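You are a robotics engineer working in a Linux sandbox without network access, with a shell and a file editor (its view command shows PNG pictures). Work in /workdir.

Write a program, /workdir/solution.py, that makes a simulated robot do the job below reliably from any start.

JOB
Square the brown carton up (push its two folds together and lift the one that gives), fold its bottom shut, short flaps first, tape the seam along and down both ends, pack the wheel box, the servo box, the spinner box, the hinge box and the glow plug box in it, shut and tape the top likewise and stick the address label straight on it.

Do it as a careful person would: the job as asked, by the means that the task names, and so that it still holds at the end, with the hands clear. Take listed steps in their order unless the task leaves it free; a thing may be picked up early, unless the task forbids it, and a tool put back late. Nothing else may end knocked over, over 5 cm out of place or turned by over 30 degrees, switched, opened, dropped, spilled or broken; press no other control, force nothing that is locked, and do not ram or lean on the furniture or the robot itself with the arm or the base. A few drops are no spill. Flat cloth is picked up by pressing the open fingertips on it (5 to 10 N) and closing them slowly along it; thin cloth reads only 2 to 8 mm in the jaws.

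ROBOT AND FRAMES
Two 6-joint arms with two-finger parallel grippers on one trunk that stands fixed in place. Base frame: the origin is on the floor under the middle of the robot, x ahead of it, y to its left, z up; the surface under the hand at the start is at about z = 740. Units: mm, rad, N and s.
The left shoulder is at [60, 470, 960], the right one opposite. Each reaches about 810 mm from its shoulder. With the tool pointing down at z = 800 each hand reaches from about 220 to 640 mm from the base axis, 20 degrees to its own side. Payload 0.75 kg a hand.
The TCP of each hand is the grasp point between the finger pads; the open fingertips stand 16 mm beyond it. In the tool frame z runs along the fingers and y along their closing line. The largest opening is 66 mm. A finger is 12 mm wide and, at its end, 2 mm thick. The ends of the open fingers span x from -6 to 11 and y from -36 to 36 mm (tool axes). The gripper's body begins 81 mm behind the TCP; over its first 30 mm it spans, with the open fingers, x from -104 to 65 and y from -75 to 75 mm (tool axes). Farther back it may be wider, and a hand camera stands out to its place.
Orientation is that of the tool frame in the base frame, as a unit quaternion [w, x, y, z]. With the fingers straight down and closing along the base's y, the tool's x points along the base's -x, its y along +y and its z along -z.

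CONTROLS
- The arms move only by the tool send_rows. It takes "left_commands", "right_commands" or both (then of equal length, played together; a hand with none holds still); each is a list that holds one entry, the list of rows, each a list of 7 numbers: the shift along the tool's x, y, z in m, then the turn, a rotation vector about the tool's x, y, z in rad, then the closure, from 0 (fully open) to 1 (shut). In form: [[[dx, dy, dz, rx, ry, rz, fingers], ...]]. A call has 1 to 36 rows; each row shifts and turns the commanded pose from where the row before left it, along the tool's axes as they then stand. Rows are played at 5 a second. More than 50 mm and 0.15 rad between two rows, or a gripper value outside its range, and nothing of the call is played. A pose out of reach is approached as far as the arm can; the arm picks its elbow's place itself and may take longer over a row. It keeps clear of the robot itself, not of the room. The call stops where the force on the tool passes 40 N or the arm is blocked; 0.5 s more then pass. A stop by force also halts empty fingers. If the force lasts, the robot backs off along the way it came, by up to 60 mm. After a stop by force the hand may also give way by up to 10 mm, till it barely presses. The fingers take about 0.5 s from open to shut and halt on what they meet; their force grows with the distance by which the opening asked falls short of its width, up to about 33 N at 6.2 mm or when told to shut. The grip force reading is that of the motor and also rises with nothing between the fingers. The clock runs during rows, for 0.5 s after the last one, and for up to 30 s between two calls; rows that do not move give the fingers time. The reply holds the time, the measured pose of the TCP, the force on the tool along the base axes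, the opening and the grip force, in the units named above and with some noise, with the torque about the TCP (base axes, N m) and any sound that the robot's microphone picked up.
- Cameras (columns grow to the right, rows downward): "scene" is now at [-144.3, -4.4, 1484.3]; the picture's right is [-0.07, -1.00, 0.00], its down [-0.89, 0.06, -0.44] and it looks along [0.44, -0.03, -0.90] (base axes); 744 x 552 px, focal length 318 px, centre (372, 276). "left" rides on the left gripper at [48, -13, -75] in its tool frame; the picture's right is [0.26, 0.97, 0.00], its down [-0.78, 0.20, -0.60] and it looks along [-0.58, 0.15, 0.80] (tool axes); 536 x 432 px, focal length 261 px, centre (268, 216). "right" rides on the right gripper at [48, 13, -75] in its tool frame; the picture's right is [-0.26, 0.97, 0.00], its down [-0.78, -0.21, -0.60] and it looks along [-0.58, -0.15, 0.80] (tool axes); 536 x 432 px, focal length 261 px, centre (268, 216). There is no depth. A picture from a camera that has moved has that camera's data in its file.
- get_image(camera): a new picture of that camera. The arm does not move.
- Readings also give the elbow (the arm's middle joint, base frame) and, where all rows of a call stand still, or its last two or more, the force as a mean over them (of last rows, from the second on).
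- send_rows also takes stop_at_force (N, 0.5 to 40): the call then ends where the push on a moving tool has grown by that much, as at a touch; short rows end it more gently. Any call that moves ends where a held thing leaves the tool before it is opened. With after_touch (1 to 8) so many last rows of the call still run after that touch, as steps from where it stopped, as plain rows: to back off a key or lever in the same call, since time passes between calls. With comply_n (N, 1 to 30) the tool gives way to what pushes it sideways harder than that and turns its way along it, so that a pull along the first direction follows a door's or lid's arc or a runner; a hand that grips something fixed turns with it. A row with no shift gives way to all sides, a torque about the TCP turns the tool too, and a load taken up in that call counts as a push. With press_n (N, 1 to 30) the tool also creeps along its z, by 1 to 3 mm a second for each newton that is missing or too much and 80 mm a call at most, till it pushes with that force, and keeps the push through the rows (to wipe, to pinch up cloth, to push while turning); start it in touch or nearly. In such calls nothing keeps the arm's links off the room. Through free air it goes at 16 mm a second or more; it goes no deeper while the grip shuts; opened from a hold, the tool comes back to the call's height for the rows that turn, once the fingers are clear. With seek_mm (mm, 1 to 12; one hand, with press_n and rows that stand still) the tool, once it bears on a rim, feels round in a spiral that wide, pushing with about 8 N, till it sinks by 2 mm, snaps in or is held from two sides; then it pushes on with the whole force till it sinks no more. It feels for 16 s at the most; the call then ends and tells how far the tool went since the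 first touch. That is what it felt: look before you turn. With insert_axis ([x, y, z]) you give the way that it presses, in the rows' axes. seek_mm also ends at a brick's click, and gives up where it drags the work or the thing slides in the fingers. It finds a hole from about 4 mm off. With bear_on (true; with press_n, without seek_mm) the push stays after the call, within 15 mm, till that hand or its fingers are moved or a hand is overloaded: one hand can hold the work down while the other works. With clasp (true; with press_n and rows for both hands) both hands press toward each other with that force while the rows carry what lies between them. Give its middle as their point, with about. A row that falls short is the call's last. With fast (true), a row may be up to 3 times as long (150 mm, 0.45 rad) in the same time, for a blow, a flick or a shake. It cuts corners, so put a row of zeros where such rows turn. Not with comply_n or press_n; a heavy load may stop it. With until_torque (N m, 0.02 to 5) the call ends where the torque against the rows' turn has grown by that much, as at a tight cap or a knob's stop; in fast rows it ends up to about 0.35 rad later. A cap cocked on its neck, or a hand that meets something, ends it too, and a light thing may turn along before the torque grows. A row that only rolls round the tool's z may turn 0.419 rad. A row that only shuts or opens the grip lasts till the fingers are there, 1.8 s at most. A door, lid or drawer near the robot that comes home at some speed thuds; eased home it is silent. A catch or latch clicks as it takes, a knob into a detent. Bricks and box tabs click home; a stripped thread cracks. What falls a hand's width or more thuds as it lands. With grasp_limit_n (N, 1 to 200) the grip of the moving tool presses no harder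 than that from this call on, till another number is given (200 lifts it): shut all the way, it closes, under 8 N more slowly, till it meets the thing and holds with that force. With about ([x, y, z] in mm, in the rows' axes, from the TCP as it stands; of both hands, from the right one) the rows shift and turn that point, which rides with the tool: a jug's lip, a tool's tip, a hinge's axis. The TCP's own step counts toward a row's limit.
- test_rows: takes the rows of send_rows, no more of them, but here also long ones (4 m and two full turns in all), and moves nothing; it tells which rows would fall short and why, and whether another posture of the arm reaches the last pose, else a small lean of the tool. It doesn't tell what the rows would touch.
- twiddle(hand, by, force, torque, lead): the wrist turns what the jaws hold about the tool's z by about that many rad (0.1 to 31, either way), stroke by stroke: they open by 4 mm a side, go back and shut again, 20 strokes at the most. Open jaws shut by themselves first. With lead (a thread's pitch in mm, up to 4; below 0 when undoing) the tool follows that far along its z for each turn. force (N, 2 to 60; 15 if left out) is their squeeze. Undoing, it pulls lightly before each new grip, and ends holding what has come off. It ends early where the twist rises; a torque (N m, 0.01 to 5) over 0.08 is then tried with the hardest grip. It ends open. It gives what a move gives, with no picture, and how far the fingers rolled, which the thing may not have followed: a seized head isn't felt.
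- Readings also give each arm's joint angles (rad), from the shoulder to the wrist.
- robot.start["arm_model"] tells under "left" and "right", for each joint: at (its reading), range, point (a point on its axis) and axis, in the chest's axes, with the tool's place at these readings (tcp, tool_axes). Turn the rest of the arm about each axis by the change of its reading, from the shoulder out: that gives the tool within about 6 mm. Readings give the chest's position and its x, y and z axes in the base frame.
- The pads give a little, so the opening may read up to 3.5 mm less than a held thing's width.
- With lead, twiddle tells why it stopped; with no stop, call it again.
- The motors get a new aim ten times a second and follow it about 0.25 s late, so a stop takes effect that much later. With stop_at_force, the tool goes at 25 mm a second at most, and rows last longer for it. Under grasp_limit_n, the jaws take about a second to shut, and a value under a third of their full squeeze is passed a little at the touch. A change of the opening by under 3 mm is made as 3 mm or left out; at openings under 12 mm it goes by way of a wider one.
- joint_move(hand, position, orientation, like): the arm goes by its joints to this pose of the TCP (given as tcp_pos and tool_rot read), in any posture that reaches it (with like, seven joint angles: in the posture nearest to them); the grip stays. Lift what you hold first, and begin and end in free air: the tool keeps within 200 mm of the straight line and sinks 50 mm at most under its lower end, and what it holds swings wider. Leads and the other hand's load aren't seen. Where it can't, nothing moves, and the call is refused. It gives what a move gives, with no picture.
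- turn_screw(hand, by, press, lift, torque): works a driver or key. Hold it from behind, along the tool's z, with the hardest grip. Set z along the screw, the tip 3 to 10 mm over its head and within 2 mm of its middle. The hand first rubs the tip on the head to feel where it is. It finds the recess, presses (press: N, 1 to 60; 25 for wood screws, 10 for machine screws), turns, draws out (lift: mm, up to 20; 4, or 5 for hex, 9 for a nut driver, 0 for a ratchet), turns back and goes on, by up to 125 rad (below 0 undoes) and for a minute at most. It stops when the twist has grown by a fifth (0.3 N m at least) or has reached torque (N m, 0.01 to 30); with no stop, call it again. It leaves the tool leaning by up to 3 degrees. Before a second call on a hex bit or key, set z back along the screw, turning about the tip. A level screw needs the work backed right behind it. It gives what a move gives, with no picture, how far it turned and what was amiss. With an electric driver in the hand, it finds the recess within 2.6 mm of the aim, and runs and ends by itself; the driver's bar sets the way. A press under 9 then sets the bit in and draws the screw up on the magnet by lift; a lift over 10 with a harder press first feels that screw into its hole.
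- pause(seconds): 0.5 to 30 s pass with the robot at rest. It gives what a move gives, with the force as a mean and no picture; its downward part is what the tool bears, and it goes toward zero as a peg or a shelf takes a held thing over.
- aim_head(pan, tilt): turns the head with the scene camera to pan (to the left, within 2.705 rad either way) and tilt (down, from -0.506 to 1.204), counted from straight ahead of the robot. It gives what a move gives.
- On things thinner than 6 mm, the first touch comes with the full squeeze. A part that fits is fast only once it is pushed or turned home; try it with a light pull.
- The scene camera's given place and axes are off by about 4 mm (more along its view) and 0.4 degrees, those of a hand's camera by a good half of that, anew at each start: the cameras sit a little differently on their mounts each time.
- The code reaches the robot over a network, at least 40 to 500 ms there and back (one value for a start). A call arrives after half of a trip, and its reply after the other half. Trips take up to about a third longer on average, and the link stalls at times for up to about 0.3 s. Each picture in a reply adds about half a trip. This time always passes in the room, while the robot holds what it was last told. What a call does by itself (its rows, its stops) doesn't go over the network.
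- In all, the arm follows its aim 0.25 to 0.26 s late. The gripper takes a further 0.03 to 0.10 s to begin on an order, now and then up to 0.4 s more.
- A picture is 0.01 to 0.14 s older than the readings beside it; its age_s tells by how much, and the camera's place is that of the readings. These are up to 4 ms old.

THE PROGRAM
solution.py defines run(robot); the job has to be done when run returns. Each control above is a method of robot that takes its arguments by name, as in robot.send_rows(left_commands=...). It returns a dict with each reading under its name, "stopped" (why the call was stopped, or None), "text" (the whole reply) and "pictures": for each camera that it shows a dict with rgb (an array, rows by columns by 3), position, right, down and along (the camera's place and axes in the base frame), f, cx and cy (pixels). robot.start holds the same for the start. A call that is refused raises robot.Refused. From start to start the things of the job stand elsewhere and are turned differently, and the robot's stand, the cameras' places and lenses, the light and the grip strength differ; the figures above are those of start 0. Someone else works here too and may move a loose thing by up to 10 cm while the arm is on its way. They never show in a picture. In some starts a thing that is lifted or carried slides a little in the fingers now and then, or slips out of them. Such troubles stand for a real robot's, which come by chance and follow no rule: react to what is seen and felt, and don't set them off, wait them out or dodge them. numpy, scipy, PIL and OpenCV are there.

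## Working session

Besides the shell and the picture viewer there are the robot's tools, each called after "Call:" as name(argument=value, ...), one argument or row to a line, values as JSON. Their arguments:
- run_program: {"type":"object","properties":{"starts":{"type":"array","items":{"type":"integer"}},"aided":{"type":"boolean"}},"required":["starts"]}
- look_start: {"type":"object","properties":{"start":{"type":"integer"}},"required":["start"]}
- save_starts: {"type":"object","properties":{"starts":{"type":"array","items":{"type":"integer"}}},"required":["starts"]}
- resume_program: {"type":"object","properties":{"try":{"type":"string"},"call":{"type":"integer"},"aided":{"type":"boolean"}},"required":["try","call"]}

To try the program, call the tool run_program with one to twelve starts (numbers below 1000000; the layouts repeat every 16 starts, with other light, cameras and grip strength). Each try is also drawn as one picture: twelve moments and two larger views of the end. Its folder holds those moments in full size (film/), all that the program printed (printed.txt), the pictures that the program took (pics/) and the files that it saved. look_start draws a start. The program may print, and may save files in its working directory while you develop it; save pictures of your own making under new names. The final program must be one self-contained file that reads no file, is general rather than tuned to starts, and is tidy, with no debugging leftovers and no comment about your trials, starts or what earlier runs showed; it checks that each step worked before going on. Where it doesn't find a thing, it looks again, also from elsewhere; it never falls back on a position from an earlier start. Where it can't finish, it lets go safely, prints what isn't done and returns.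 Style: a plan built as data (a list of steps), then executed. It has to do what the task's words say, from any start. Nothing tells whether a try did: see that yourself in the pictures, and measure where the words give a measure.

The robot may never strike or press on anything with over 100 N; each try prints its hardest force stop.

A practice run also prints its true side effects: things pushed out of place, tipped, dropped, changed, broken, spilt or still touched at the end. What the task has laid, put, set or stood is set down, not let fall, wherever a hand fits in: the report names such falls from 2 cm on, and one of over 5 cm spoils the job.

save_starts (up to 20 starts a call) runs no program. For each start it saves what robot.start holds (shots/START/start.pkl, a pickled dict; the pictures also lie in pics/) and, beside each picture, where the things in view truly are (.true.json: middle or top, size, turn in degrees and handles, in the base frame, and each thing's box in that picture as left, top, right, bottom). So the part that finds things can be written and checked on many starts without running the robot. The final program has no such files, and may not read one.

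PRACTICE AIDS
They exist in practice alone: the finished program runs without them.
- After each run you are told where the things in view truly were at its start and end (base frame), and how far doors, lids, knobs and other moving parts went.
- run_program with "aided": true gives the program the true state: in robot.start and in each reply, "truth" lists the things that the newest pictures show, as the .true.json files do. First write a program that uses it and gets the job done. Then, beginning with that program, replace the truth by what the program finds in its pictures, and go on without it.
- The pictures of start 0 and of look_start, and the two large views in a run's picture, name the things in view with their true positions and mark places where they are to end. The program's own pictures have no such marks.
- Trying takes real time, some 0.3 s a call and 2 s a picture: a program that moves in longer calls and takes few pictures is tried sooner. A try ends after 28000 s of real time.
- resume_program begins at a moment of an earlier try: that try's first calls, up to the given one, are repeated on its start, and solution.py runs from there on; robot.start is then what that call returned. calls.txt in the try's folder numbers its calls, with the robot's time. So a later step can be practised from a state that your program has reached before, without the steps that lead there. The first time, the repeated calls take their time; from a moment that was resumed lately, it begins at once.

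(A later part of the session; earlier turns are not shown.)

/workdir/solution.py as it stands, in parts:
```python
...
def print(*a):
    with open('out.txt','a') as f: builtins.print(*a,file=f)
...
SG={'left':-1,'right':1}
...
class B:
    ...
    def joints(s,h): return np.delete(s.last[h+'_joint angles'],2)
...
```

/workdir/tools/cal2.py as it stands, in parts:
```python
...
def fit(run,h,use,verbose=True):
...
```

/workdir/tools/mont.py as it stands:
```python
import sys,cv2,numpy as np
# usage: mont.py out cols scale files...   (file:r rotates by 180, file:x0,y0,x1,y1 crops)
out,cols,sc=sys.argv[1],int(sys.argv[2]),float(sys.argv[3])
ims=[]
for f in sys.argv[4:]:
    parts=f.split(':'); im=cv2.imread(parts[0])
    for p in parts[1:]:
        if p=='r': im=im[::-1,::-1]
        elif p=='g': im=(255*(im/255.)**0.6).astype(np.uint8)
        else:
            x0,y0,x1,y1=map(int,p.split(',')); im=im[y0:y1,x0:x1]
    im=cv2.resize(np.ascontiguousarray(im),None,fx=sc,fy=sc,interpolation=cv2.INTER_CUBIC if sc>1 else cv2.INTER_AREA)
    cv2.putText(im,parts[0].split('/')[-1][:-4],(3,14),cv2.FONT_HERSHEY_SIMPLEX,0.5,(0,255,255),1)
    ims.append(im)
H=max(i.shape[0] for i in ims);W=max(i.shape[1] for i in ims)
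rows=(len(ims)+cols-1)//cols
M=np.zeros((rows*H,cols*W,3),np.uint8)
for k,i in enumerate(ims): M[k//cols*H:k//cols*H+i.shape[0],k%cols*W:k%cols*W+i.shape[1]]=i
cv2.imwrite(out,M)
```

```bash
cd /workdir
mkdir -p src; cat > src/10_core.py <<'E'
import cv2
import numpy as np
from scipy.optimize import least_squares
from scipy.spatial.transform import Rotation

# Lengths are in mm, angles in rad unless a name or call says degrees. A pose is a 4x4 matrix.

PI = np.pi
X, Y, Z = np.eye(3)
rad, deg = np.radians, np.degrees
norm = np.linalg.norm

BENCH = 740.0


class Trouble(Exception):
    """A step cannot be carried out or has not worked."""


# ---------------------------------------------------------------- geometry

def vec(*values):
    return np.array(values, float)


def unit(v):
    return np.asarray(v, float) / norm(v)


def wrap(angle, period=2 * PI):
    return (angle + period / 2) % period - period / 2


def rot(turn):
    return cv2.Rodrigues(np.asarray(turn, float))[0]


def rot_x(a):
    c, s = np.cos(a), np.sin(a)
    return np.array([[1, 0, 0], [0, c, -s], [0, s, c]])


def rot_y(a):
    c, s = np.cos(a), np.sin(a)
    return np.array([[c, 0, s], [0, 1, 0], [-s, 0, c]])


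def rot_z(a):
    c, s = np.cos(a), np.sin(a)
    return np.array([[c, -s, 0], [s, c, 0], [0, 0, 1]])


def turn_of(matrix):
    return Rotation.from_matrix(matrix[:3, :3]).as_rotvec()


def pose(place=(0, 0, 0), axes=np.eye(3)):
    result = np.eye(4)
    result[:3, :3], result[:3, 3] = axes, place
    return result


def inverse(p):
    return pose(-p[:3, :3].T @ p[:3, 3], p[:3, :3].T)


def apply(p, points):
    return np.asarray(points, float) @ p[:3, :3].T + p[:3, 3]


def shifted(p, by):
    return pose(p[:3, 3] + by, p[:3, :3])


def turned(p, turn, about):
    return pose(about, rot(turn)) @ pose(-np.asarray(about, float)) @ p


def blend(a, b, share):
    return pose(a[:3, 3] + share * (b[:3, 3] - a[:3, 3]), a[:3, :3] @ rot(share * turn_of(inverse(a) @ b)))


def gap(a, b):
    """Distance and angle between two poses."""
    return norm(a[:3, 3] - b[:3, 3]), norm(turn_of(inverse(a) @ b))


def heading(angle):
    return vec(np.cos(angle), np.sin(angle), 0)


def yaw_of(v):
    return np.arctan2(v[1], v[0])


def tool_axes(along, x=None, y=None):
    """Tool axes with the fingers along a direction, and its x or its y as near as can be to a given one."""
    z = unit(along)
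    x = unit(np.cross(y, z)) if x is None else unit(x - z * (x @ z))
    return np.column_stack([x, np.cross(z, x), z])


def tool_at(point, axes, tip=(0, 0, 0)):
    """The tool pose that puts a point of the tool (given in its own frame) at a point in the room."""
    return pose(point - axes @ np.asarray(tip, float), axes)


# ---------------------------------------------------------------- one arm

UPPER_ARM, FOREARM, HAND = vec(59.55, 0, 300), 300.0, 199.75
JOINT_LOW = vec(-3.054, -1.815, 0.035, -3.054, -1.832, -3.054)
JOINT_HIGH = vec(3.054, 1.221, 3.106, 3.054, 2.199, 3.054)
FULL_OPENING = 66.0


class Arm:
    """Kinematics, calibration and friction model of one arm. Joint vectors are as the motors read them."""

    def __init__(self, side, start):
        self.side = side
        self.sign = 1 if side == 'right' else -1
        self.shoulder = vec(*start['arm_model'][side]['point'][1]) + vec(*start['chest position']).round()
        self.errors = np.zeros(18)  # joint zeros (6), base shift and turn (6), camera shift and turn (6)
        self.take(start)
        self.restart()
        self.closure = 0.0

    def take(self, reply):
        w, x, y, z = reply[self.side + '_tool_rot']
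        self.read_pose = pose(reply[self.side + '_tcp_pos'], Rotation.from_quat([x, y, z, w]).as_matrix())
        self.joints = np.delete(reply[self.side + '_joint angles'], 2)
        self.force = vec(*reply[self.side + '_ft_force'])
        self.width = reply[self.side + '_width']

    def restart(self):
        """The commanded pose has become the measured one."""
        self.commanded = self.read_pose.copy()
        self.aim = self.joints.copy()
        self.lean = np.zeros(6)
        self.trim = np.zeros(6)

    def chain(self, q):
        """Elbow, wrist and tool pose of the ideal arm."""
        s = self.sign
        upper = rot_z(s * q[0]) @ rot_y(q[1])
        fore = upper @ rot_y(q[2])
        elbow = self.shoulder + upper @ UPPER_ARM
        wrist = elbow + FOREARM * fore[:, 2]
        axes = fore @ rot_z(s * q[3]) @ rot_y(q[4]) @ rot_z(s * q[5])
        return elbow, wrist, pose(wrist + HAND * axes[:, 2], axes)

    def ideal(self, q):
        return self.chain(q)[2]

    def base_error(self, errors):
        return shifted(turned(np.eye(4), errors[9:12], self.shoulder), errors[6:9])

    def true(self, q, errors=None):
        errors = self.errors if errors is None else errors
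        return self.base_error(errors) @ self.ideal(q + errors[:6])

    @property
    def at(self):
        """Where the tool truly is."""
        return self.true(self.joints) @ inverse(self.ideal(self.joints)) @ self.read_pose

    @property
    def goal(self):
        """Where the tool is meant to be."""
        return self.true(self.aim)

    def postures(self, target):
        """The joint vectors (wrist bent one way or the other) that put the tool at a true pose."""
        p, s = inverse(self.base_error(self.errors)) @ target, self.sign
        w = p[:3, 3] - HAND * p[:3, 2] - self.shoulder
        upper = norm(UPPER_ARM)
        cosine = (w @ w - upper ** 2 - FOREARM ** 2) / (2 * upper * FOREARM)
        if abs(cosine) > 0.995:
            return []
        bend, kink = np.arccos(cosine), np.arctan2(UPPER_ARM[0], UPPER_ARM[2])
        slope = np.arctan2(np.hypot(w[0], w[1]), w[2])
        lift = slope - np.arctan2(FOREARM * np.sin(bend), upper + FOREARM * np.cos(bend)) - kink
        m = (rot_z(yaw_of(w)) @ rot_y(lift + bend + kink)).T @ p[:3, :3]
        return [vec(s * yaw_of(w), lift, bend + kink, s * np.arctan2(k * m[1, 2], k * m[0, 2]),
                    k * np.arccos(np.clip(m[2, 2], -1, 1)), s * np.arctan2(k * m[2, 1], -k * m[2, 0]))
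                - self.errors[:6] for k in (1, -1)]

    @staticmethod
    def slack(q):
        return min((q - JOINT_LOW).min(), (JOINT_HIGH - q).min())

    def follow(self, poses, q=None):
        """The joints along a run of true poses, or None where the arm cannot follow it."""
        q, track = self.aim if q is None else q, []
        for p in poses:
            options = [q + wrap(option - q) for option in self.postures(p)]
            if not options:
                return None
            q = min(options, key=lambda option: np.abs(option - q).sum())
            if self.slack(q) < 0.02:
                return None
            track.append(q)
        return track

    def command_for(self, q):
        """Aims at these joints; returns the joints to command, given that each trails by its friction."""
        self.lean = np.clip(self.lean + (q - self.aim) / 0.0015, -1, 1)
        self.aim = q
        reach = norm((self.chain(q)[1] - self.shoulder)[:2])
        rising = vec(-3, 2, 0, -3, -2, -4)
        falling = vec(2, 18 + 0.048 * reach, 15, 4, 4.5, 2)
        lag = (rising + falling + self.lean * (rising - falling)) / 2000
        return np.clip(q - lag - self.trim, JOINT_LOW + 0.004, JOINT_HIGH - 0.004)


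# ---------------------------------------------------------------- both arms and the head

ROW_TIME, ROWS_PER_CALL = 0.2, 36


def closure_for(width):
    return float(np.clip(1 - width / FULL_OPENING, 0, 1))


class Body:
    """Moves the arms to true poses."""

    def __init__(self, robot):
        self.robot = robot
        self.reply = robot.start
        self.left, self.right = Arm('left', robot.start), Arm('right', robot.start)
        self.arms = (self.left, self.right)

    def call(self, control, **arguments):
        reply = getattr(self.robot, control)(**arguments)
        if 'left_tcp_pos' in reply:
            self.reply = reply
            for arm in self.arms:
                arm.take(reply)
        return reply

    def anchor(self, arm):
        """Makes the commanded pose known again, with the hand in free air."""
        target = arm.ideal(arm.joints - vec(0, 0.015, 0.005, 0, 0, 0))
        x, y, z, w = Rotation.from_matrix(target[:3, :3]).as_quat().tolist()
        try:
            self.call('joint_move', hand=arm.side, position=target[:3, 3].tolist(), orientation=[w, x, y, z],
                      like=np.insert(arm.joints, 2, 0).tolist())
        except self.robot.Refused:
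            return
        arm.restart()
        arm.commanded = target

    def play(self, tracks, widths=None, **options):
        """Plays joint tracks, one entry a row. Returns why it was stopped, or None."""
        count = max(len(track) for track in tracks.values())
        poses, closures = {}, {}
        for arm, track in tracks.items():
            track = list(track) + [track[-1]] * (count - len(track))
            poses[arm] = [arm.commanded] + [arm.ideal(arm.command_for(q)) for q in track]
            width = (widths or {}).get(arm)
            closures[arm] = ([arm.closure] * count if width is None else
                             [closure_for(w) for w in np.broadcast_to(width, count)])
        rows = {arm: [] for arm in tracks}
        for i in range(count):
            steps = [gap(p[i], p[i + 1]) for p in poses.values()]
            parts = int(max(max(d / 49, a / 0.147) for d, a in steps)) + 1
            for arm, p in poses.items():
                for k in range(parts):
                    step = inverse(blend(p[i], p[i + 1], k / parts)) @ blend(p[i], p[i + 1], (k + 1) / parts)
                    rows[arm].append([*(step[:3, 3] / 1000).tolist(), *turn_of(step).tolist(), closures[arm][i]])
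        for arm in tracks:
            arm.commanded, arm.closure = poses[arm][-1], closures[arm][-1]
        for first in range(0, len(rows[arm]), ROWS_PER_CALL):
            commands = {arm.side + '_commands': [rows[arm][first:first + ROWS_PER_CALL]] for arm in tracks}
            reply = self.call('send_rows', **commands, **options)
            stop = reply['stopped'] or next((key for key in reply if 'out of reach' in key), None)
            if stop:
                for arm in tracks:
                    arm.restart()
                return stop
        return None

    def lines(self, routes, speed, turning):
        """Joint tracks along straight lines through the poses of each route, the arms keeping step."""
        routes = {arm: [arm.goal] + (route if isinstance(route, list) else [route]) for arm, route in routes.items()}
        poses = {arm: [] for arm in routes}
        for i in range(max(len(route) for route in routes.values()) - 1):
            legs = {arm: (route[min(i, len(route) - 1)], route[min(i + 1, len(route) - 1)])
                    for arm, route in routes.items()}
            time = max(max(d / speed, a / turning) for d, a in (gap(*leg) for leg in legs.values()))
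            count = max(1, int(np.ceil(time / ROW_TIME - 0.05)))
            for arm, leg in legs.items():
                poses[arm] += [blend(*leg, (k + 1) / count) for k in range(count)]
        tracks = {arm: arm.follow(poses[arm]) for arm in routes}
        for arm, track in tracks.items():
            if track is None:
                raise Trouble(f'the {arm.side} arm cannot reach {routes[arm][-1][:3, 3].round()}')
        return tracks

    def move(self, routes, speed=150, turning=0.65, widths=None, dwell=0, **options):
        tracks = self.lines(routes, speed, turning)
        return self.play({arm: track + [track[-1]] * dwell for arm, track in tracks.items()}, widths, **options)

    def swing(self, targets, widths=None, speed=210, turning=0.68):
        """Goes by the joints, through free air, to a true pose or a joint vector."""
        ends = {}
        for arm, target in targets.items():
            options = [target] if target.ndim == 1 else arm.postures(target)[:1]
            if not options or arm.slack(options[0]) < 0.02:
                raise Trouble(f'the {arm.side} arm cannot reach {target[:3, 3].round()}')
            ends[arm] = options[0]
        shares = np.linspace(0, 1, 41)
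        times = np.zeros(len(shares) - 1)
        for arm, end in ends.items():
            poses = [arm.ideal(arm.aim + share * (end - arm.aim)) for share in shares]
            steps = np.array([gap(a, b) for a, b in zip(poses, poses[1:])]) / (speed, turning)
            times = np.maximum(times, np.maximum(steps.max(1), np.abs(end - arm.aim).max() / 40 / 1.2))
        clock = np.r_[0, np.cumsum(times + 1e-6)]
        shares = np.interp(np.linspace(0, clock[-1], int(np.ceil(clock[-1] / ROW_TIME)) + 1)[1:], clock, shares)
        return self.play({arm: [arm.aim + share * (end - arm.aim) for share in shares] for arm, end in ends.items()},
                         widths)

    def settle(self, *arms, within=1.2, tries=3):
        """Works off what is left between where the hands are and where they are meant to be."""
        for _ in range(tries):
            off = [arm for arm in arms if gap(arm.at, arm.goal)[0] > within]
            if not off:
                return
            for arm in off:
                miss = arm.joints - arm.aim
                moved = np.abs(miss) > 0.0012
                same_way = moved & (np.sign(-miss) == np.sign(arm.lean))
                arm.trim = np.clip(arm.trim + np.where(same_way, miss, 0), -0.06, 0.06)
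                arm.lean = np.where(moved, np.sign(-miss), arm.lean)
            self.play({arm: [arm.aim] * 2 for arm in off})

    def grip(self, widths, rows=4, **options):
        return self.play({arm: [arm.aim] * rows for arm in widths}, widths, **options)
E
cat > dev/harness.py <<'E'

# ================= development harness =================
import pickle, builtins, base64, traceback, zlib
np.set_printoptions(precision=1, suppress=True, linewidth=200)
def log(*a):
    with open('out.txt','a') as f: builtins.print(*a,file=f)
class Spy:
    def __init__(s,robot): s.r=robot; s.start=robot.start; s.Refused=robot.Refused; s.n=0; s.truth={}; s.k=0; s.t=0
    def __getattr__(s,name):
        f=getattr(s.r,name)
        def g(**kw):
            r=f(**kw)
            if name!='test_rows': s.n+=1
            s.t=r.get('t',s.t)
            if 'truth' in r and name=='get_image': s.truth.update({t['name']:t for t in r['truth']}); s.new=[t['name'] for t in r['truth']]
            extra=[l for l in r['text'].split('\n') if not l.startswith(('t:','left_','right_','left joints','right joints','chest','head','stops so','taken'))]
            if extra and name!='test_rows': log('   TEXT',s.n,[e[:200] for e in extra])
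            return r
        return g
_play=Body.play
VERB=[1]
def _p(self,tracks,widths=None,**o):
    goals={a:a.true(t[-1]) for a,t in tracks.items()}
    r=_play(self,tracks,widths,**o)
    if VERB[0]:
      for a,g in goals.items():
        log(f'{self.robot.n:3d} {self.robot.t:5.0f}s',a.side[0],'goal',g[:3,3].round(),'err',a.at[:3,3]-g[:3,3],'%.1f'%deg(gap(a.at,g)[1]),'F',a.force,'w',a.width,'g',self.reply[a.side+'_grasp_force'],'STOP' if r else '')
    return r
Body.play=_p
def snap(b,*cams,keys=()):
    b.robot.truth={}
    for c in cams or ('scene',):
        r=b.call('get_image',camera=c); p=r['pictures'][c]; b.robot.k+=1
        cv2.imwrite(f's{b.robot.k:02d}_{c[0]}.png',p['rgb'][:,:,::-1])
    T=b.robot.truth
    log(f'   snap{b.robot.k} call {b.robot.n}',' '.join(''.join(w[0] for w in n.split()[2:])+'='+str(int(t['now'])) for n,t in sorted(T.items()) if 'now' in t and 'brown' in n),*[(n.split()[-1],t['centre'],t['yaw'],t['tilt']) for n,t in T.items() if n=='brown carton' or any(k in n for k in keys)])
    return T
def save(obj,b,name):
    r=b.robot; b.robot=None; rep=b.reply; b.reply={k:v for k,v in rep.items() if k not in('pictures','truth')}
    def plain(o):
        return o
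    import sys,types
    m=sys.modules.setdefault('sol',types.ModuleType('sol'))
    for k,v in list(globals().items()):
        if isinstance(v,type) and v.__module__ in('<run_path>','__main__','sol'): v.__module__='sol'; setattr(m,k,v)
    pickle.dump((r.n,obj),open(f'state_{name}.pkl','wb')); b.robot=r; b.reply=rep
    log('== saved',name,'at call',r.n,'t',r.t)
def restore(robot):
    import sys,types
    m=sys.modules.setdefault('sol',types.ModuleType('sol'))
    for k,v in list(globals().items()):
        if isinstance(v,type) and v.__module__ in('<run_path>','__main__','sol'): v.__module__='sol'; setattr(m,k,v)
    n,obj=pickle.loads(zlib.decompress(base64.b64decode(STATE))); robot.n=n
    b=getattr(obj,'body',obj); b.robot=robot
    return obj
def run(robot):
    try: experiment(Spy(robot))
    except Exception: log(traceback.format_exc())
E
cat > tools/build.py <<'E'
# build.py EXPERIMENT.py [STATE.pkl]  -> solution.py = src/*.py + dev/harness.py + experiment (+ embedded state)
# build.py final -> solution.py = src/*.py
import sys,glob,base64,zlib,ast,pickle
s='\n\n'.join(open(f).read() for f in sorted(glob.glob('/workdir/src/*.py')))
if sys.argv[1]!='final':
    s+=open('/workdir/dev/harness.py').read()+open(sys.argv[1]).read()
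    if len(sys.argv)>2:
        raw=open(sys.argv[2],'rb').read(); s+='\nSTATE=%r\n'%base64.b64encode(zlib.compress(raw)).decode()
        import pickletools; print('call',next(a for o,a,p in pickletools.genops(raw) if o.name.startswith('BININT')))
    else: s+='\nSTATE=None\n'
ast.parse(s); open('/workdir/solution.py','w').write(s)
E
cat > dev/cal_start2.py <<'E'
import sys
exec(open('/workdir/tools/cal2.py').read().split("if __name__")[0])
for h in SG:
    D,x,cam=fit('006_start2',h,('base',)); print(h,np.r_[x[:6]/1000,x[34:37],x[37:40]/1000,x[6:9],x[9:12]/1000].round(5).tolist())
E
python3 dev/cal_start2.py
```

```text
Traceback (most recent call last):
  File "/workdir/dev/cal_start2.py", line 2, in <module>
    exec(open('/workdir/tools/cal2.py').read().split("if __name__")[0])
    ~~~~^^^^^^^^^^^^^^^^^^^^^^^^^^^^^^^^^^^^^^^^^^^^^^^^^^^^^^^^^^^^^^^
  File "<string>", line 2
    exec(open('/workdir/tools/cal.py').read().split("
                                                    ^
SyntaxError: unterminated string literal (detected at line 2)
```

```bash
cd /workdir; sed -i 's/.split("if __name__")\[0\])/.rsplit("if __name__",1)[0])/' dev/cal_start2.py; python3 dev/cal_start2.py | grep "^left\|^right" > /tmp/c.txt; python3 - <<'E'
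L=open('/tmp/c.txt').read().strip().split('\n')
open('/workdir/dev/cal2v.py','w').write('CAL2={'+','.join("'%s':%s"%tuple(l.split(' ',1)) for l in L)+'}\n')
E
cat dev/cal2v.py >> dev/harness.py; cat >> dev/harness.py <<'E'
def begin2(robot):
    if STATE: return restore(robot)
    b=Body(robot)
    for a in b.arms: a.errors=np.array(CAL2[a.side]); b.anchor(a)
    b.call('aim_head',pan=-0.1,tilt=0.9)
    return b
E
cat > dev/e6.py <<'E'
def experiment(robot):
    b=begin2(robot); L,R=b.arms
    be=rad(25); T=(8,0,16)
    RL=tool_axes((0,-np.sin(be),-np.cos(be)),x=Y); RR=tool_axes((0,np.sin(rad(35)),-np.cos(rad(35))),x=-Y)
    l=lambda y,z:tool_at(vec(420,y,z),RL,T); r=lambda y,z:tool_at(vec(420,y,z),RR,T)
    b.swing({L:l(108,820),R:r(-278,820)})
    b.move({L:l(108,750),R:r(-278,750)}); b.settle(L,R)
    for z in (744,741,738,735): b.move({L:l(108,z),R:r(-278,z)},speed=20)
    save(b,b,'touch')
    b.move({L:l(108,743),R:r(-278,744)},speed=20); b.settle(L,R)
    b.move({L:l(101,743),R:r(-271,744)},speed=20); snap(b,'scene','right','left')
    for d in (4,8,12):
        b.move({R:r(-271+d,744)},speed=20); snap(b)
    for a in (8,16,30,45,60,75,90,100):
        a=rad(a); b.move({R:r(-120-137*np.cos(a),742+137*np.sin(a))},speed=50); snap(b)
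    b.move({R:r(-200,930)}); snap(b)
    b.call('pause',seconds=3); snap(b)
E
python3 tools/build.py dev/e6.py
```

```text
(no output)
```

Call:
run_program(
  starts=[2],
  aided=true,
)

```text
start 2: the program ran to its end; ended at 48 s after 46 calls; force stops 1, the hardest at 42 N; side effects: none; picture: runs/008_start2/film.png
truly, at the start (base frame, mm): brown carton middle [420.0, -10.0, 742.0], turned -90.0 degrees; wheel box middle [407.0, 209.0, 753.0], turned 68.0 degrees; brown carton inside top [375.0, -10.0, 818.0], turned -90.0 degrees; servo box middle [318.0, 365.0, 755.0], turned -176.0 degrees; spinner box middle [278.0, 212.0, 760.0], turned 89.0 degrees; hinge box middle [498.0, 342.0, 750.0], turned -34.0 degrees; glow plug box middle [283.0, 283.0, 751.0], turned 179.0 degrees; address label middle [555.0, -375.0, 815.0], turned -90.0 degrees; brown carton front bottom flap middle [331.0, -10.0, 742.0], turned to 0.0 degrees (shut 90.0, open 0.0); brown carton left bottom flap middle [335.0, 25.0, 748.0], turned to 0.0 degrees (shut 90.0, open 0.0); brown carton back bottom flap middle [331.0, -160.0, 751.0], turned to 0.0 degrees (shut 90.0, open 0.0); brown carton left wall middle [420.0, 25.0, 748.0], turned to 2.0 degrees (shut 90.0, open 0.0); brown carton back wall middle [420.0, -160.0, 751.0], turned to 178.0 degrees (shut 90.0, open 0.0); brown carton left top flap middle [505.0, 25.0, 748.0], turned to 0.0 degrees (shut 90.0, open 0.0); brown carton front top flap middle [509.0, -10.0, 742.0], turned to 0.0 degrees (shut 90.0, open 0.0); brown carton back top flap middle [509.0, -160.0, 751.0], turned to 0.0 degrees (shut 90.0, open 0.0)
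truly, at the end (base frame, mm): brown carton middle [422.0, -7.0, 742.0], turned -90.0 degrees; wheel box middle [407.0, 209.0, 753.0], turned 68.0 degrees; brown carton inside top [378.0, -7.0, 818.0], turned -90.0 degrees; servo box middle [318.0, 365.0, 755.0], turned -176.0 degrees; spinner box middle [278.0, 212.0, 760.0], turned 89.0 degrees; hinge box middle [498.0, 342.0, 750.0], turned -34.0 degrees; glow plug box middle [283.0, 283.0, 751.0], turned 179.0 degrees; address label middle [555.0, -375.0, 815.0], turned -90.0 degrees; brown carton left wall middle [422.0, 28.0, 748.0], turned to 2.0 degrees (shut 90.0, open 0.0); brown carton left top flap middle [507.0, 29.0, 748.0], turned to 0.0 degrees (shut 90.0, open 0.0); brown carton left bottom flap middle [337.0, 28.0, 748.0], turned to 0.0 degrees (shut 90.0, open 0.0); brown carton front top flap middle [511.0, -6.0, 742.0], turned to 0.0 degrees (shut 90.0, open 0.0); brown carton front bottom flap middle [334.0, -7.0, 742.0], turned to 0.1 degrees (shut 90.0, open 0.0); brown carton back wall middle [423.0, -157.0, 751.0], turned to 178.0 degrees (shut 90.0, open 0.0); brown carton back bottom flap middle [334.0, -157.0, 751.0], turned to 0.0 degrees (shut 90.0, open 0.0); brown carton back top flap middle [512.0, -156.0, 751.0], turned to 0.0 degrees (shut 90.0, open 0.0)
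truly, parts that move: brown carton front bottom flap turns from 90 (shut) to 0 (open) degrees: 0 at the start, 0 to 0.1 on the way, 0.1 at the end; brown carton left bottom flap turns from 90 (shut) to 0 (open) degrees: 0 at the start, 0 to 0 on the way, 0 at the end; brown carton back bottom flap turns from 90 (shut) to 0 (open) degrees: 0 at the start, 0 to 0 on the way, 0 at the end; brown carton left wall turns from 90 (shut) to 0 (open) degrees: 2 at the start, 2 to 2 on the way, 2 at the end; brown carton back wall turns from 90 (shut) to 0 (open) degrees: 178 at the start, 178 to 178 on the way, 178 at the end; brown carton left top flap turns from 90 (shut) to 0 (open) degrees: 0 at the start, 0 to 0 on the way, 0 at the end; brown carton front top flap turns from 90 (shut) to 0 (open) degrees: 0 at the start, 0 to 0 on the way, 0 at the end; brown carton back top flap turns from 90 (shut) to 0 (open) degrees: 0 at the start, 0 to 0 on the way, 0 at the end
```

```bash
cd /workdir; cat > tools/last <<'E'
#!/bin/bash
ls -d /workdir/runs/[0-9]* | sort | tail -1
E
chmod +x tools/last; cat $(tools/last)/out.txt | cut -c1-170
```

```text
  4     7s l goal [420. 108. 838.] err [-0.8 -0.8  0.2] 0.3 F [1.  0.2 2.3] w 66.1 g 0.0 
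  4     7s r goal [ 420. -281.  838.] err [ 1.  -1.5  1. ] 0.2 F [ 6.6  0.8 -3.3] w 66.1 g 0.1 
  5     8s l goal [420. 108. 768.] err [-2.1 -1.4 -0.8] 0.8 F [ 1.6 -1.3  1.7] w 66.1 g 0.1 
  5     8s r goal [ 420. -281.  768.] err [ 2.  -1.6  1. ] 0.2 F [-4.3 -1.8  2.8] w 66.1 g 0.1 
  6    10s l goal [420. 108. 768.] err [-1.9  0.8 -4. ] 0.2 F [ 6.7 -4.8 -4.9] w 66.1 g 0.2 
  6    10s r goal [ 420. -281.  768.] err [ 0.9 -0.7 -0.8] 0.6 F [2.  0.1 2.2] w 66.1 g 0.0 
  7    11s l goal [420. 108. 768.] err [ 0.   1.  -2.1] 0.6 F [ 0.   1.  -4.5] w 66.1 g 0.0 
  7    11s r goal [ 420. -281.  768.] err [-0.7  0.2 -0.8] 0.4 F [ 4.   1.  -5.1] w 66.1 g 0.1 
  8    12s l goal [420. 108. 768.] err [ 2.3 -0.5  1.5] 0.3 F [-1.8  0.9 -4.6] w 66.1 g 0.0 
  9    13s l goal [420. 108. 762.] err [ 3.8 -3.   5.2] 1.1 F [-2.9  3.8  6.3] w 66.1 g 0.0 
  9    13s r goal [ 420. -281.  762.] err [-0.1  1.8  1.6] 0.3 F [-7.5 -4.9  9.4] w 66.1 g 0.1 
 10    14s l goal [420. 108. 759.] err [ 4.3 -2.8  8. ] 1.2 F [-4.6  6.  11.4] w 66.1 g 0.0 
 10    14s r goal [ 420. -281.  759.] err [1.2 2.2 4.5] 0.4 F [-10.9  -5.8  15.2] w 66.1 g 0.2 
 11    15s l goal [420. 108. 756.] err [ 4.7 -2.6 10.6] 1.5 F [-3.8  6.8 13.7] w 66.1 g 0.0 
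 11    15s r goal [ 420. -281.  756.] err [1.8 1.8 7.5] 0.4 F [-12.   -7.2  19.1] w 66.1 g 0.1 
 12    16s l goal [420. 108. 753.] err [ 5.1 -2.7 13.3] 1.6 F [-6.9  9.2 19.3] w 66.1 g 0.0 
 12    16s r goal [ 420. -281.  753.] err [ 2.8  1.7 10.4] 0.7 F [-16.1 -10.8  27.5] w 66.1 g 0.1 
== saved touch at call 12 t 15.8
 13    17s l goal [420. 108. 761.] err [ 3.9 -2.2  4.7] 0.9 F [ 5.4 -4.8 -2.4] w 65.8 g 0.1 
 13    17s r goal [ 420. -281.  762.] err [3.3 2.  2.9] 0.6 F [ 6.3 -0.7 -1.8] w 65.8 g 0.0 
 14    18s l goal [420. 108. 761.] err [ 1.6 -0.5  3.1] 0.5 F [ 6.3 -2.9  6.7] w 66.1 g 0.0 
 14    18s r goal [ 420. -281.  762.] err [2.2 1.3 2.6] 0.6 F [ 4.3 -0.7 11.4] w 65.5 g 0.2 
 15    20s l goal [420. 108. 761.] err [ 1.4 -0.5  2.7] 0.5 F [ 2.9  0.  10.4] w 66.1 g 0.1 
 15    20s r goal [ 420. -281.  762.] err [2.2 1.2 2.8] 0.8 F [ 6.9 -0.9 14.3] w 65.5 g 0.1 
 16    21s l goal [420. 108. 761.] err [ 2.  -0.9  3.7] 0.5 F [-1.1  4.1  8.3] w 65.8 g 0.0 
 16    21s r goal [ 420. -281.  762.] err [0.7 0.8 1.5] 0.3 F [ 5.7 -0.7 12.1] w 65.5 g 0.1 
 17    22s l goal [420. 101. 761.] err [2.8 5.9 2.6] 0.4 F [-7.6 13.2 13.3] w 66.1 g 0.0 
 17    22s r goal [ 420. -274.  762.] err [ 0.9 -6.5  1.3] 0.3 F [ -7.6 -11.1  18. ] w 66.1 g 0.1 
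   snap3 call 20 bbf=0 btf=0 bw=178 fbf=0 ftf=0 lbf=0 ltf=0 lw=2 rbf=0 rtf=0 rw=2 ('carton', [421.0, -9.0, 743.0], -90.0, 1)
 21    24s r goal [ 420. -270.  762.] err [  0.9 -10.6   1.2] 0.3 F [ -8.  -15.7  21.9] w 66.1 g 0.0 
   snap4 call 22 bw=178 ftf=0 lbf=0 ltf=0 lw=2 rbf=0 rtf=0 rw=2 ('carton', [421.0, -9.0, 743.0], -90.0, 1)
 23    25s r goal [ 420. -266.  762.] err [  1.1 -14.5   1. ] 0.5 F [-11.5 -20.8  24.5] w 66.1 g 0.2 
   snap5 call 24 bw=178 ftf=0 lbf=0 ltf=0 lw=2 rbf=0 rtf=0 rw=2 ('carton', [421.0, -9.0, 743.0], -90.0, 1)
   TEXT 25 ['stopped in row 1 (right hand): the force on the tool passed its limit at 42 N (the readings are from after the stop); the commanded pose is now the measured 
 25    27s r goal [ 420. -262.  762.] err [  1.  -17.9   1.3] 0.4 F [-1.4 -2.2  7.4] w 66.1 g 0.1 STOP
   snap6 call 26 bw=178 ftf=0 lbf=0 ltf=0 lw=2 rbf=0 rtf=0 rw=2 ('carton', [421.0, -9.0, 743.0], -90.0, 1)
 27    28s r goal [ 420. -258.  779.] err [ 4.  -0.5  5.9] 1.4 F [-1.3  0.1 -5.2] w 66.1 g 0.0 
   snap7 call 28 bbf=0 bw=178 lbf=0 ltf=0 lw=2 rbf=0 rtf=0 rw=2 ('carton', [422.0, -7.0, 742.0], -90.0, 0)
 29    30s r goal [ 420. -254.  797.] err [ 4.9 -0.2  6.2] 1.7 F [ 0.3  0.  -3.7] w 66.1 g 0.0 
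   snap8 call 30 btf=0 bw=178 lbf=0 ltf=0 lw=2 rbf=0 rtf=0 rw=2 ('carton', [422.0, -7.0, 742.0], -90.0, 0)
 31    32s r goal [ 420. -241.  828.] err [ 3.9 -0.4  5.9] 1.2 F [-1.2 -2.1 -4.4] w 66.1 g 0.0 
   snap9 call 32 bw=178 ftf=0 lbf=0 ltf=0 lw=2 rbf=0 rtf=0 rw=2 ('carton', [422.0, -7.0, 742.0], -90.0, 0)
 33    34s r goal [ 420. -219.  857.] err [ 3.8 -0.   6. ] 1.4 F [ 0.   0.  -5.3] w 66.1 g 0.1 
   snap10 call 34 bw=178 fbf=0 ftf=0 lbf=0 ltf=0 lw=2 rbf=0 rw=2 ('carton', [422.0, -7.0, 742.0], -90.0, 0)
 35    36s r goal [ 420. -191.  878.] err [ 2.1 -0.2  6.4] 1.5 F [-0.4  0.6 -4.2] w 66.1 g 0.1 
   snap11 call 36 bw=178 fbf=0 ftf=0 lbf=0 ltf=0 lw=2 rbf=0 rw=2 ('carton', [422.0, -7.0, 742.0], -90.0, 0)
 37    38s r goal [ 420. -158.  892.] err [ 3.1 -2.2  5.9] 1.6 F [-6.1 -2.8  0.5] w 66.1 g 0.1 
   snap12 call 38 bbf=0 bw=178 fbf=0 ftf=0 lbf=0 ltf=0 lw=2 rw=2 ('carton', [422.0, -7.0, 742.0], -90.0, 0)
 39    40s r goal [ 420. -123.  897.] err [2.4 0.1 5.6] 1.3 F [-4.5 -4.2  0.7] w 66.1 g 0.0 
   snap13 call 40 bbf=0 bw=178 fbf=0 ftf=0 lbf=0 ltf=0 lw=2 rw=2 ('carton', [422.0, -7.0, 742.0], -90.0, 0)
 41    42s r goal [420. -99. 895.] err [3.3 0.2 4.3] 1.2 F [-5.2 -4.5  0.3] w 66.1 g 0.1 
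   snap14 call 42 bbf=0 bw=178 fbf=0 ftf=0 lbf=0 ltf=0 lw=2 rw=2 ('carton', [422.0, -7.0, 742.0], -90.0, 0)
 43    44s r goal [ 420. -203.  948.] err [2.2 1.1 7.2] 1.3 F [ 7.7  4.3 -1.2] w 66.1 g 0.0 
   snap15 call 44 bbf=0 bw=178 fbf=0 ftf=0 lbf=0 ltf=0 lw=2 rw=2 ('carton', [422.0, -7.0, 742.0], -90.0, 0)
   snap16 call 46 bbf=0 bw=178 fbf=0 ftf=0 lbf=0 ltf=0 lw=2 rw=2 ('carton', [422.0, -7.0, 742.0], -90.0, 0)
```

```bash
cd /workdir; P=$(tools/last); python3 tools/mont.py v/a.png 3 1.15 $P/s01_s.png:130,120,660,450:g $P/s02_r.png:g:r $P/s03_l.png:g:r
```

```text
(no output)
```

View /workdir/v/a.png

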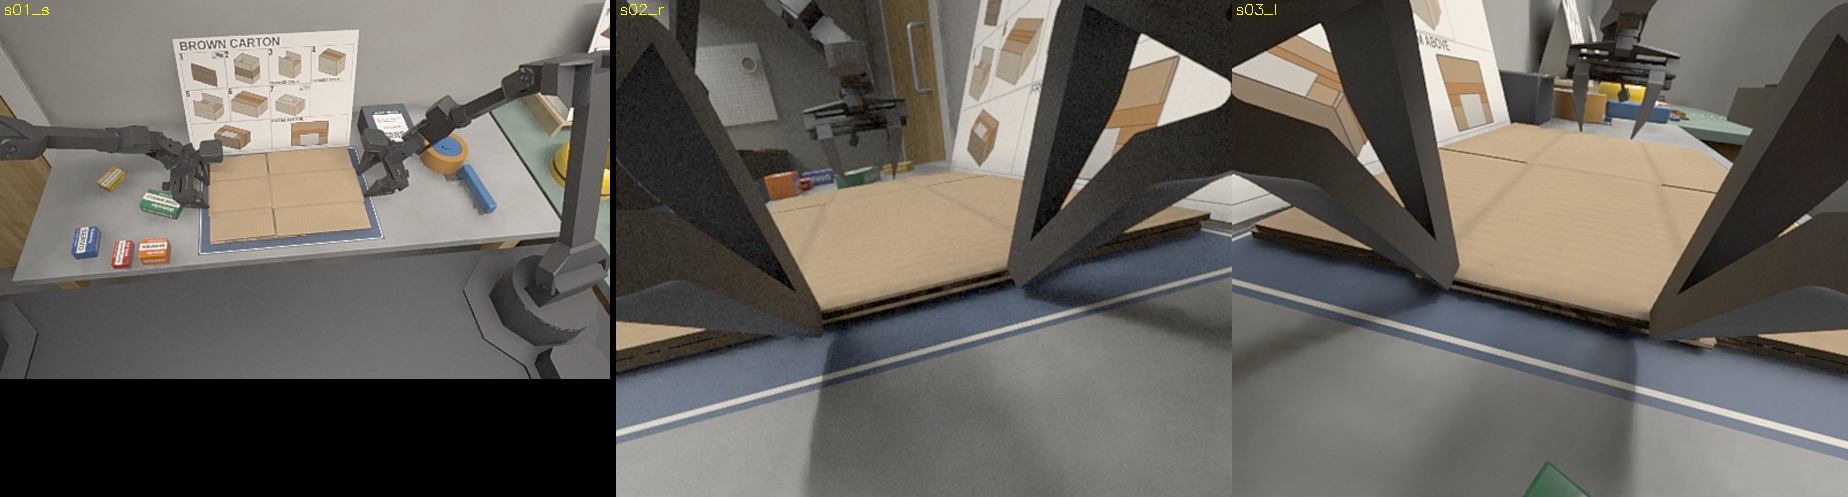

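```bash
cd /workdir; cat > dev/e6.py <<'E'
def experiment(robot):
    b=begin2(robot); L,R=b.arms
    RL=lambda t:tool_axes((0,-np.sin(rad(t)),-np.cos(rad(t))),x=-X); RR=lambda t:tool_axes((0,np.sin(rad(t)),-np.cos(rad(t))),x=-X)
    l=lambda y,z,t=27:tool_at(vec(420,y,z),RL(t),(0,0,17)); r=lambda y,z,t=48:tool_at(vec(420,y,z),RR(t),(0,-34,17))
    b.swing({L:l(114,800),R:r(-284,800)},widths={L:0})
    b.move({L:l(114,750),R:r(-284,750)})
    for z in (744,740,736): b.move({L:l(114,z),R:r(-284,z)},speed=20)
    save(b,b,'touch')
    b.move({L:l(110,743),R:r(-280,743)},speed=20)
    b.move({L:l(104,742),R:r(-271,742.5)},speed=20); snap(b,'scene','right','left')
    for d in (5,10,15):
        b.move({R:r(-271+d,742.5+d/3)},speed=20); snap(b)
    for a in (8,16,30,45,60,75,90,100):
        b.move({R:r(-120-135*np.cos(rad(a)),742+135*np.sin(rad(a))),L:l(104,742,max(27,a-47))},speed=50); snap(b)
    b.move({R:r(-200,930)}); snap(b)
    b.call('pause',seconds=3); snap(b)
E
python3 tools/build.py dev/e6.py
```

```text
(no output)
```

Call:
run_program(
  starts=[2],
  aided=true,
)

```text
start 2: the program ran to its end; ended at 39 s after 39 calls; force stops 1, the hardest at 41 N; side effects: sc carton right is still touched; sc wheels is still touched; picture: runs/009_start2/film.png
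truly, at the start (base frame, mm): brown carton middle [420.0, -10.0, 742.0], turned -90.0 degrees; wheel box middle [407.0, 209.0, 753.0], turned 68.0 degrees; brown carton inside top [375.0, -10.0, 818.0], turned -90.0 degrees; servo box middle [318.0, 365.0, 755.0], turned -176.0 degrees; spinner box middle [278.0, 212.0, 760.0], turned 89.0 degrees; hinge box middle [498.0, 342.0, 750.0], turned -34.0 degrees; glow plug box middle [283.0, 283.0, 751.0], turned 179.0 degrees; address label middle [555.0, -375.0, 815.0], turned -90.0 degrees; brown carton front bottom flap middle [331.0, -10.0, 742.0], turned to 0.0 degrees (shut 90.0, open 0.0); brown carton left bottom flap middle [335.0, 25.0, 748.0], turned to 0.0 degrees (shut 90.0, open 0.0); brown carton back bottom flap middle [331.0, -160.0, 751.0], turned to 0.0 degrees (shut 90.0, open 0.0); brown carton left wall middle [420.0, 25.0, 748.0], turned to 2.0 degrees (shut 90.0, open 0.0); brown carton back wall middle [420.0, -160.0, 751.0], turned to 178.0 degrees (shut 90.0, open 0.0); brown carton left top flap middle [505.0, 25.0, 748.0], turned to 0.0 degrees (shut 90.0, open 0.0); brown carton front top flap middle [509.0, -10.0, 742.0], turned to 0.0 degrees (shut 90.0, open 0.0); brown carton back top flap middle [509.0, -160.0, 751.0], turned to 0.0 degrees (shut 90.0, open 0.0)
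truly, at the end (base frame, mm): brown carton middle [426.0, -18.0, 805.0], turned -93.0 degrees; wheel box middle [412.0, 213.0, 753.0], turned 69.0 degrees; brown carton inside top [384.0, 28.0, 867.0], turned -93.0 degrees; servo box middle [318.0, 365.0, 755.0], turned -176.0 degrees; spinner box middle [278.0, 212.0, 760.0], turned 89.0 degrees; hinge box middle [498.0, 342.0, 750.0], turned -34.0 degrees; glow plug box middle [283.0, 283.0, 751.0], turned 179.0 degrees; address label middle [555.0, -375.0, 815.0], turned -90.0 degrees; brown carton right wall middle [418.0, -167.0, 915.0], turned to 3.4 degrees (shut 90.0, open 0.0); brown carton back wall middle [420.0, -133.0, 901.0], turned to 176.6 degrees (shut 90.0, open 0.0); brown carton right top flap middle [503.0, -172.0, 914.0], turned to -0.0 degrees (shut 90.0, open 0.0); brown carton right bottom flap middle [333.0, -162.0, 914.0], turned to -0.0 degrees (shut 90.0, open 0.0); brown carton left wall middle [428.0, 15.0, 791.0], turned to 3.4 degrees (shut 90.0, open 0.0); brown carton back top flap middle [509.0, -138.0, 901.0], turned to 0.0 degrees (shut 90.0, open 0.0); brown carton back bottom flap middle [331.0, -128.0, 901.0], turned to 0.0 degrees (shut 90.0, open 0.0); brown carton left bottom flap middle [343.0, 20.0, 791.0], turned to 0.0 degrees (shut 90.0, open 0.0)
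truly, parts that move: brown carton front bottom flap turns from 90 (shut) to 0 (open) degrees: 0 at the start, 0 to 0 on the way, 0 at the end; brown carton left bottom flap turns from 90 (shut) to 0 (open) degrees: 0 at the start, 0 to 0 on the way, 0 at the end; brown carton back bottom flap turns from 90 (shut) to 0 (open) degrees: 0 at the start, 0 to 0 on the way, 0 at the end; brown carton left wall turns from 90 (shut) to 0 (open) degrees: 2 at the start, 2 to 4.9 on the way, 3.4 at the end; brown carton back wall turns from 90 (shut) to 0 (open) degrees: 178 at the start, 175 to 178 on the way, 176.6 at the end; brown carton left top flap turns from 90 (shut) to 0 (open) degrees: 0 at the start, 0 to 0 on the way, 0 at the end; brown carton front top flap turns from 90 (shut) to 0 (open) degrees: 0 at the start, 0 to 0 on the way, 0 at the end; brown carton back top flap turns from 90 (shut) to 0 (open) degrees: 0 at the start, 0 to 0 on the way, 0 at the end
```

```bash
cd /workdir; cat $(tools/last)/out.txt | cut -c1-170 | tail -n +5
```

```text
  6     8s l goal [420. 122. 759.] err [ 0.8  0.5 -1.9] 0.5 F [-3.8  2.9  2.2] w 0.0 g 24.8 
  6     8s r goal [ 420. -274.  781.] err [ 3.8 -1.7  1.1] 0.4 F [-4.4 -0.8  3.4] w 66.1 g 0.0 
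  7     9s l goal [420. 122. 755.] err [ 0.8  0.  -0.7] 0.3 F [-3.7  4.1  2.8] w 0.0 g 25.6 
  7     9s r goal [ 420. -274.  777.] err [ 3.5 -1.4  1.2] 0.4 F [-5.3 -3.5  4.9] w 65.8 g 0.1 
  8    10s l goal [420. 122. 751.] err [ 1.7 -0.7  2.9] 0.5 F [-9.7  9.  10.9] w 0.0 g 25.4 
  8    10s r goal [ 420. -274.  773.] err [ 3.9 -1.6  4.8] 0.5 F [-9.1 -6.8 13.1] w 65.5 g 0.1 
== saved touch at call 8 t 10.1
  9    11s l goal [420. 118. 758.] err [ 0.3  1.8 -2.8] 0.3 F [ 0.   0.8 -3.7] w 0.0 g 25.7 
  9    11s r goal [ 420. -270.  780.] err [ 0.8  0.2 -1.5] 0.5 F [ 5.8  0.4 -4.9] w 66.1 g 0.0 
 10    13s l goal [420. 112. 757.] err [-1.8  0.3 -1.1] 0.2 F [-4.9  3.7  3.5] w 0.0 g 25.8 
 10    13s r goal [ 420. -261.  779.] err [ 2.5 -1.1 -0.5] 0.3 F [-4.9 -0.8  3.3] w 66.1 g 0.1 
   snap3 call 13 bbf=0 btf=0 bw=178 fbf=0 ftf=0 lbf=0 ltf=0 lw=2 rbf=0 rtf=0 rw=2 ('carton', [420.0, -10.0, 742.0], -90.0, 0)
 14    15s r goal [ 420. -256.  781.] err [ 1.2 -0.  -1.1] 0.3 F [-1.  -1.  -3.5] w 66.1 g 0.1 
   snap4 call 15 bbf=0 bw=178 lbf=0 ltf=0 lw=2 rbf=0 rtf=0 rw=2 ('carton', [420.0, -8.0, 742.0], -90.0, 0)
 16    17s r goal [ 420. -251.  782.] err [ 1.4 -2.  -1.6] 0.5 F [ 0.  -2.5 -5. ] w 66.1 g 0.0 
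   snap5 call 17 bbf=0 bw=178 lbf=0 ltf=0 lw=2 rbf=0 rtf=0 rw=2 ('carton', [420.0, -8.0, 743.0], -90.0, 1)
 18    18s r goal [ 420. -246.  784.] err [ 0.5 -1.2 -1.3] 0.6 F [-0.3 -2.2 -4.5] w 66.1 g 0.0 
   snap6 call 19 btf=0 bw=178 lbf=0 ltf=0 lw=2 rbf=0 rtf=0 rw=2 ('carton', [420.0, -7.0, 745.0], -90.0, 1)
 20    20s r goal [ 420. -244.  797.] err [ 0.1 -0.7 -2.5] 0.5 F [ 5.2  0.  -5.6] w 66.1 g 0.1 
 20    20s l goal [420. 112. 757.] err [-0.3 -0.4 -1.4] 0.3 F [-3.   3.6  1.5] w 0.0 g 25.6 
   snap7 call 21 btf=0 bw=178 lbf=0 ltf=0 lw=2 rbf=0 rtf=0 rw=2 ('carton', [420.0, -7.0, 749.0], -90.0, 4)
 22    21s r goal [ 420. -240.  816.] err [ 0.1 -1.3 -3.2] 0.5 F [ 5.1  0.3 -5.7] w 66.1 g 0.1 
 22    21s l goal [420. 112. 757.] err [-0.2 -0.4 -1.6] 0.3 F [-2.1  3.7  3.1] w 0.0 g 25.3 
   snap8 call 23 btf=0 bw=178 lbf=0 ltf=0 lw=2 rbf=0 rtf=0 rw=2 ('carton', [420.0, -7.0, 754.0], -90.0, 7)
 24    23s r goal [ 420. -227.  846.] err [ 1.2 -1.5 -1.2] 0.5 F [-0.5 -1.3 -3.9] w 66.1 g 0.1 
 24    23s l goal [420. 112. 757.] err [-0.2 -0.6 -1.7] 0.3 F [-2.6  3.8  1.7] w 0.0 g 25.5 
   snap9 call 25 btf=0 bw=178 lbf=0 ltf=0 lw=2 rbf=0 rtf=0 rw=2 ('carton', [420.0, -5.0, 765.0], -90.0, 12)
 26    25s r goal [ 420. -205.  874.] err [-0.9 -0.7 -0.7] 0.3 F [-1.2 -1.6 -4.6] w 66.1 g 0.1 
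 26    25s l goal [420. 112. 757.] err [-0.1 -0.6 -1.9] 0.3 F [-1.8  1.7  2.2] w 0.0 g 25.6 
   snap10 call 27 bbf=0 bw=178 lbf=0 ltf=0 lw=2 rbf=0 rtf=0 rw=2 ('carton', [420.0, -3.0, 776.0], -90.0, 18)
 28    27s r goal [ 420. -177.  896.] err [ 1.1 -1.5 -1.3] 0.4 F [ 0.7 -0.7 -4.2] w 66.1 g 0.1 
 28    27s l goal [420. 112. 757.] err [-0.1 -0.3 -2.1] 0.3 F [-1.6  1.9  2. ] w 0.0 g 25.5 
   snap11 call 29 bbf=0 btf=0 bw=178 lbf=0 lw=2 rbf=0 rtf=0 rw=2 ('carton', [420.0, 1.0, 786.0], -90.0, 24)
 30    29s r goal [ 420. -145.  909.] err [ 0.8 -1.4 -1.2] 0.2 F [-5.4 -3.4  1.3] w 66.1 g 0.1 
 30    29s l goal [420. 112. 757.] err [-0.3  0.3 -3. ] 0.5 F [ 0.6 -0.4  1.6] w 0.0 g 25.4 
   snap12 call 31 bbf=0 btf=0 bw=178 lbf=0 lw=2 rbf=0 rtf=0 rw=2 ('carton', [420.0, 5.0, 794.0], -90.0, 28)
 32    31s r goal [ 420. -110.  914.] err [ 16.6 -17.9   8.5] 2.7 F [ -4.7 -28.4  13.8] w 66.1 g 0.0 
 32    31s l goal [420. 116. 754.] err [6.8 5.7 4.4] 1.2 F [-6.5 11.1 22.6] w 0.0 g 25.3 
   snap13 call 33 bbf=0 btf=0 bw=177 lbf=0 lw=2 rbf=0 rtf=0 rw=2 ('carton', [431.0, 14.0, 804.0], -90.0, 31)
   TEXT 34 ['stopped in row 3 (right hand): the force on the tool passed its limit at 41 N (the readings are from after the stop); the commanded pose is now the measured 
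 34    33s r goal [420. -86. 912.] err [ 25.4 -41.9  14.9] 4.0 F [2.  1.9 0.1] w 66.1 g 0.0 STOP
 34    33s l goal [420. 118. 752.] err [ 9.7  5.5 13.6] 8.0 F [-2.2  2.5  6.8] w 0.0 g 26.0 STOP
   snap14 call 35 bbf=0 btf=0 bw=175 lbf=0 lw=4 rbf=0 rtf=0 rw=4 ('carton', [435.0, 13.0, 807.0], -89.0, 29)
 36    34s r goal [ 420. -190.  967.] err [2.  0.9 7. ] 0.9 F [ 5.  3. -1.] w 66.1 g 0.1 
   snap15 call 37 bbf=0 btf=0 bw=176 lbf=0 lw=3 rbf=0 rtf=0 rw=3 ('carton', [427.0, -18.0, 805.0], -93.0, 35)
   snap16 call 39 bbf=0 btf=0 bw=176 lbf=0 lw=3 rbf=0 rtf=0 rw=3 ('carton', [426.0, -18.0, 805.0], -93.0, 35)
```

```bash
cd /workdir; cat > dev/e6.py <<'E'
def experiment(robot):
    b=begin2(robot); L,R=b.arms
    RL=lambda t:tool_axes((0,-np.sin(rad(t)),-np.cos(rad(t))),x=-X); RR=lambda t:tool_axes((0,np.sin(rad(t)),-np.cos(rad(t))),x=-X)
    l=lambda y,z,t=30:tool_at(vec(420,y,z),RL(t),(0,0,17)); r=lambda y,z,t=35:tool_at(vec(420,y,z),RR(t),(0,0,17))
    b.swing({L:l(112,790),R:r(-282,790)},widths={L:0,R:0})
    b.move({L:l(112,744),R:r(-282,744)}); b.move({L:l(108,742),R:r(-278,742.5)},speed=20)
    b.move({L:l(101,742),R:r(-270,742.5)},speed=20); snap(b,'scene','right','left')
    save(b,b,'touch')
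    for d in (3,6,9):
        b.move({L:l(101-d,742),R:r(-270+d,742.5)},speed=20); snap(b)
    for a in (2,4,6,9,12,16,22,30):
        b.move({R:r(-120-141*np.cos(rad(a)),742.5+148*np.sin(rad(a)))},speed=30); snap(b)
    snap(b,'scene','right','left')
E
python3 tools/build.py dev/e6.py
```

```text
(no output)
```

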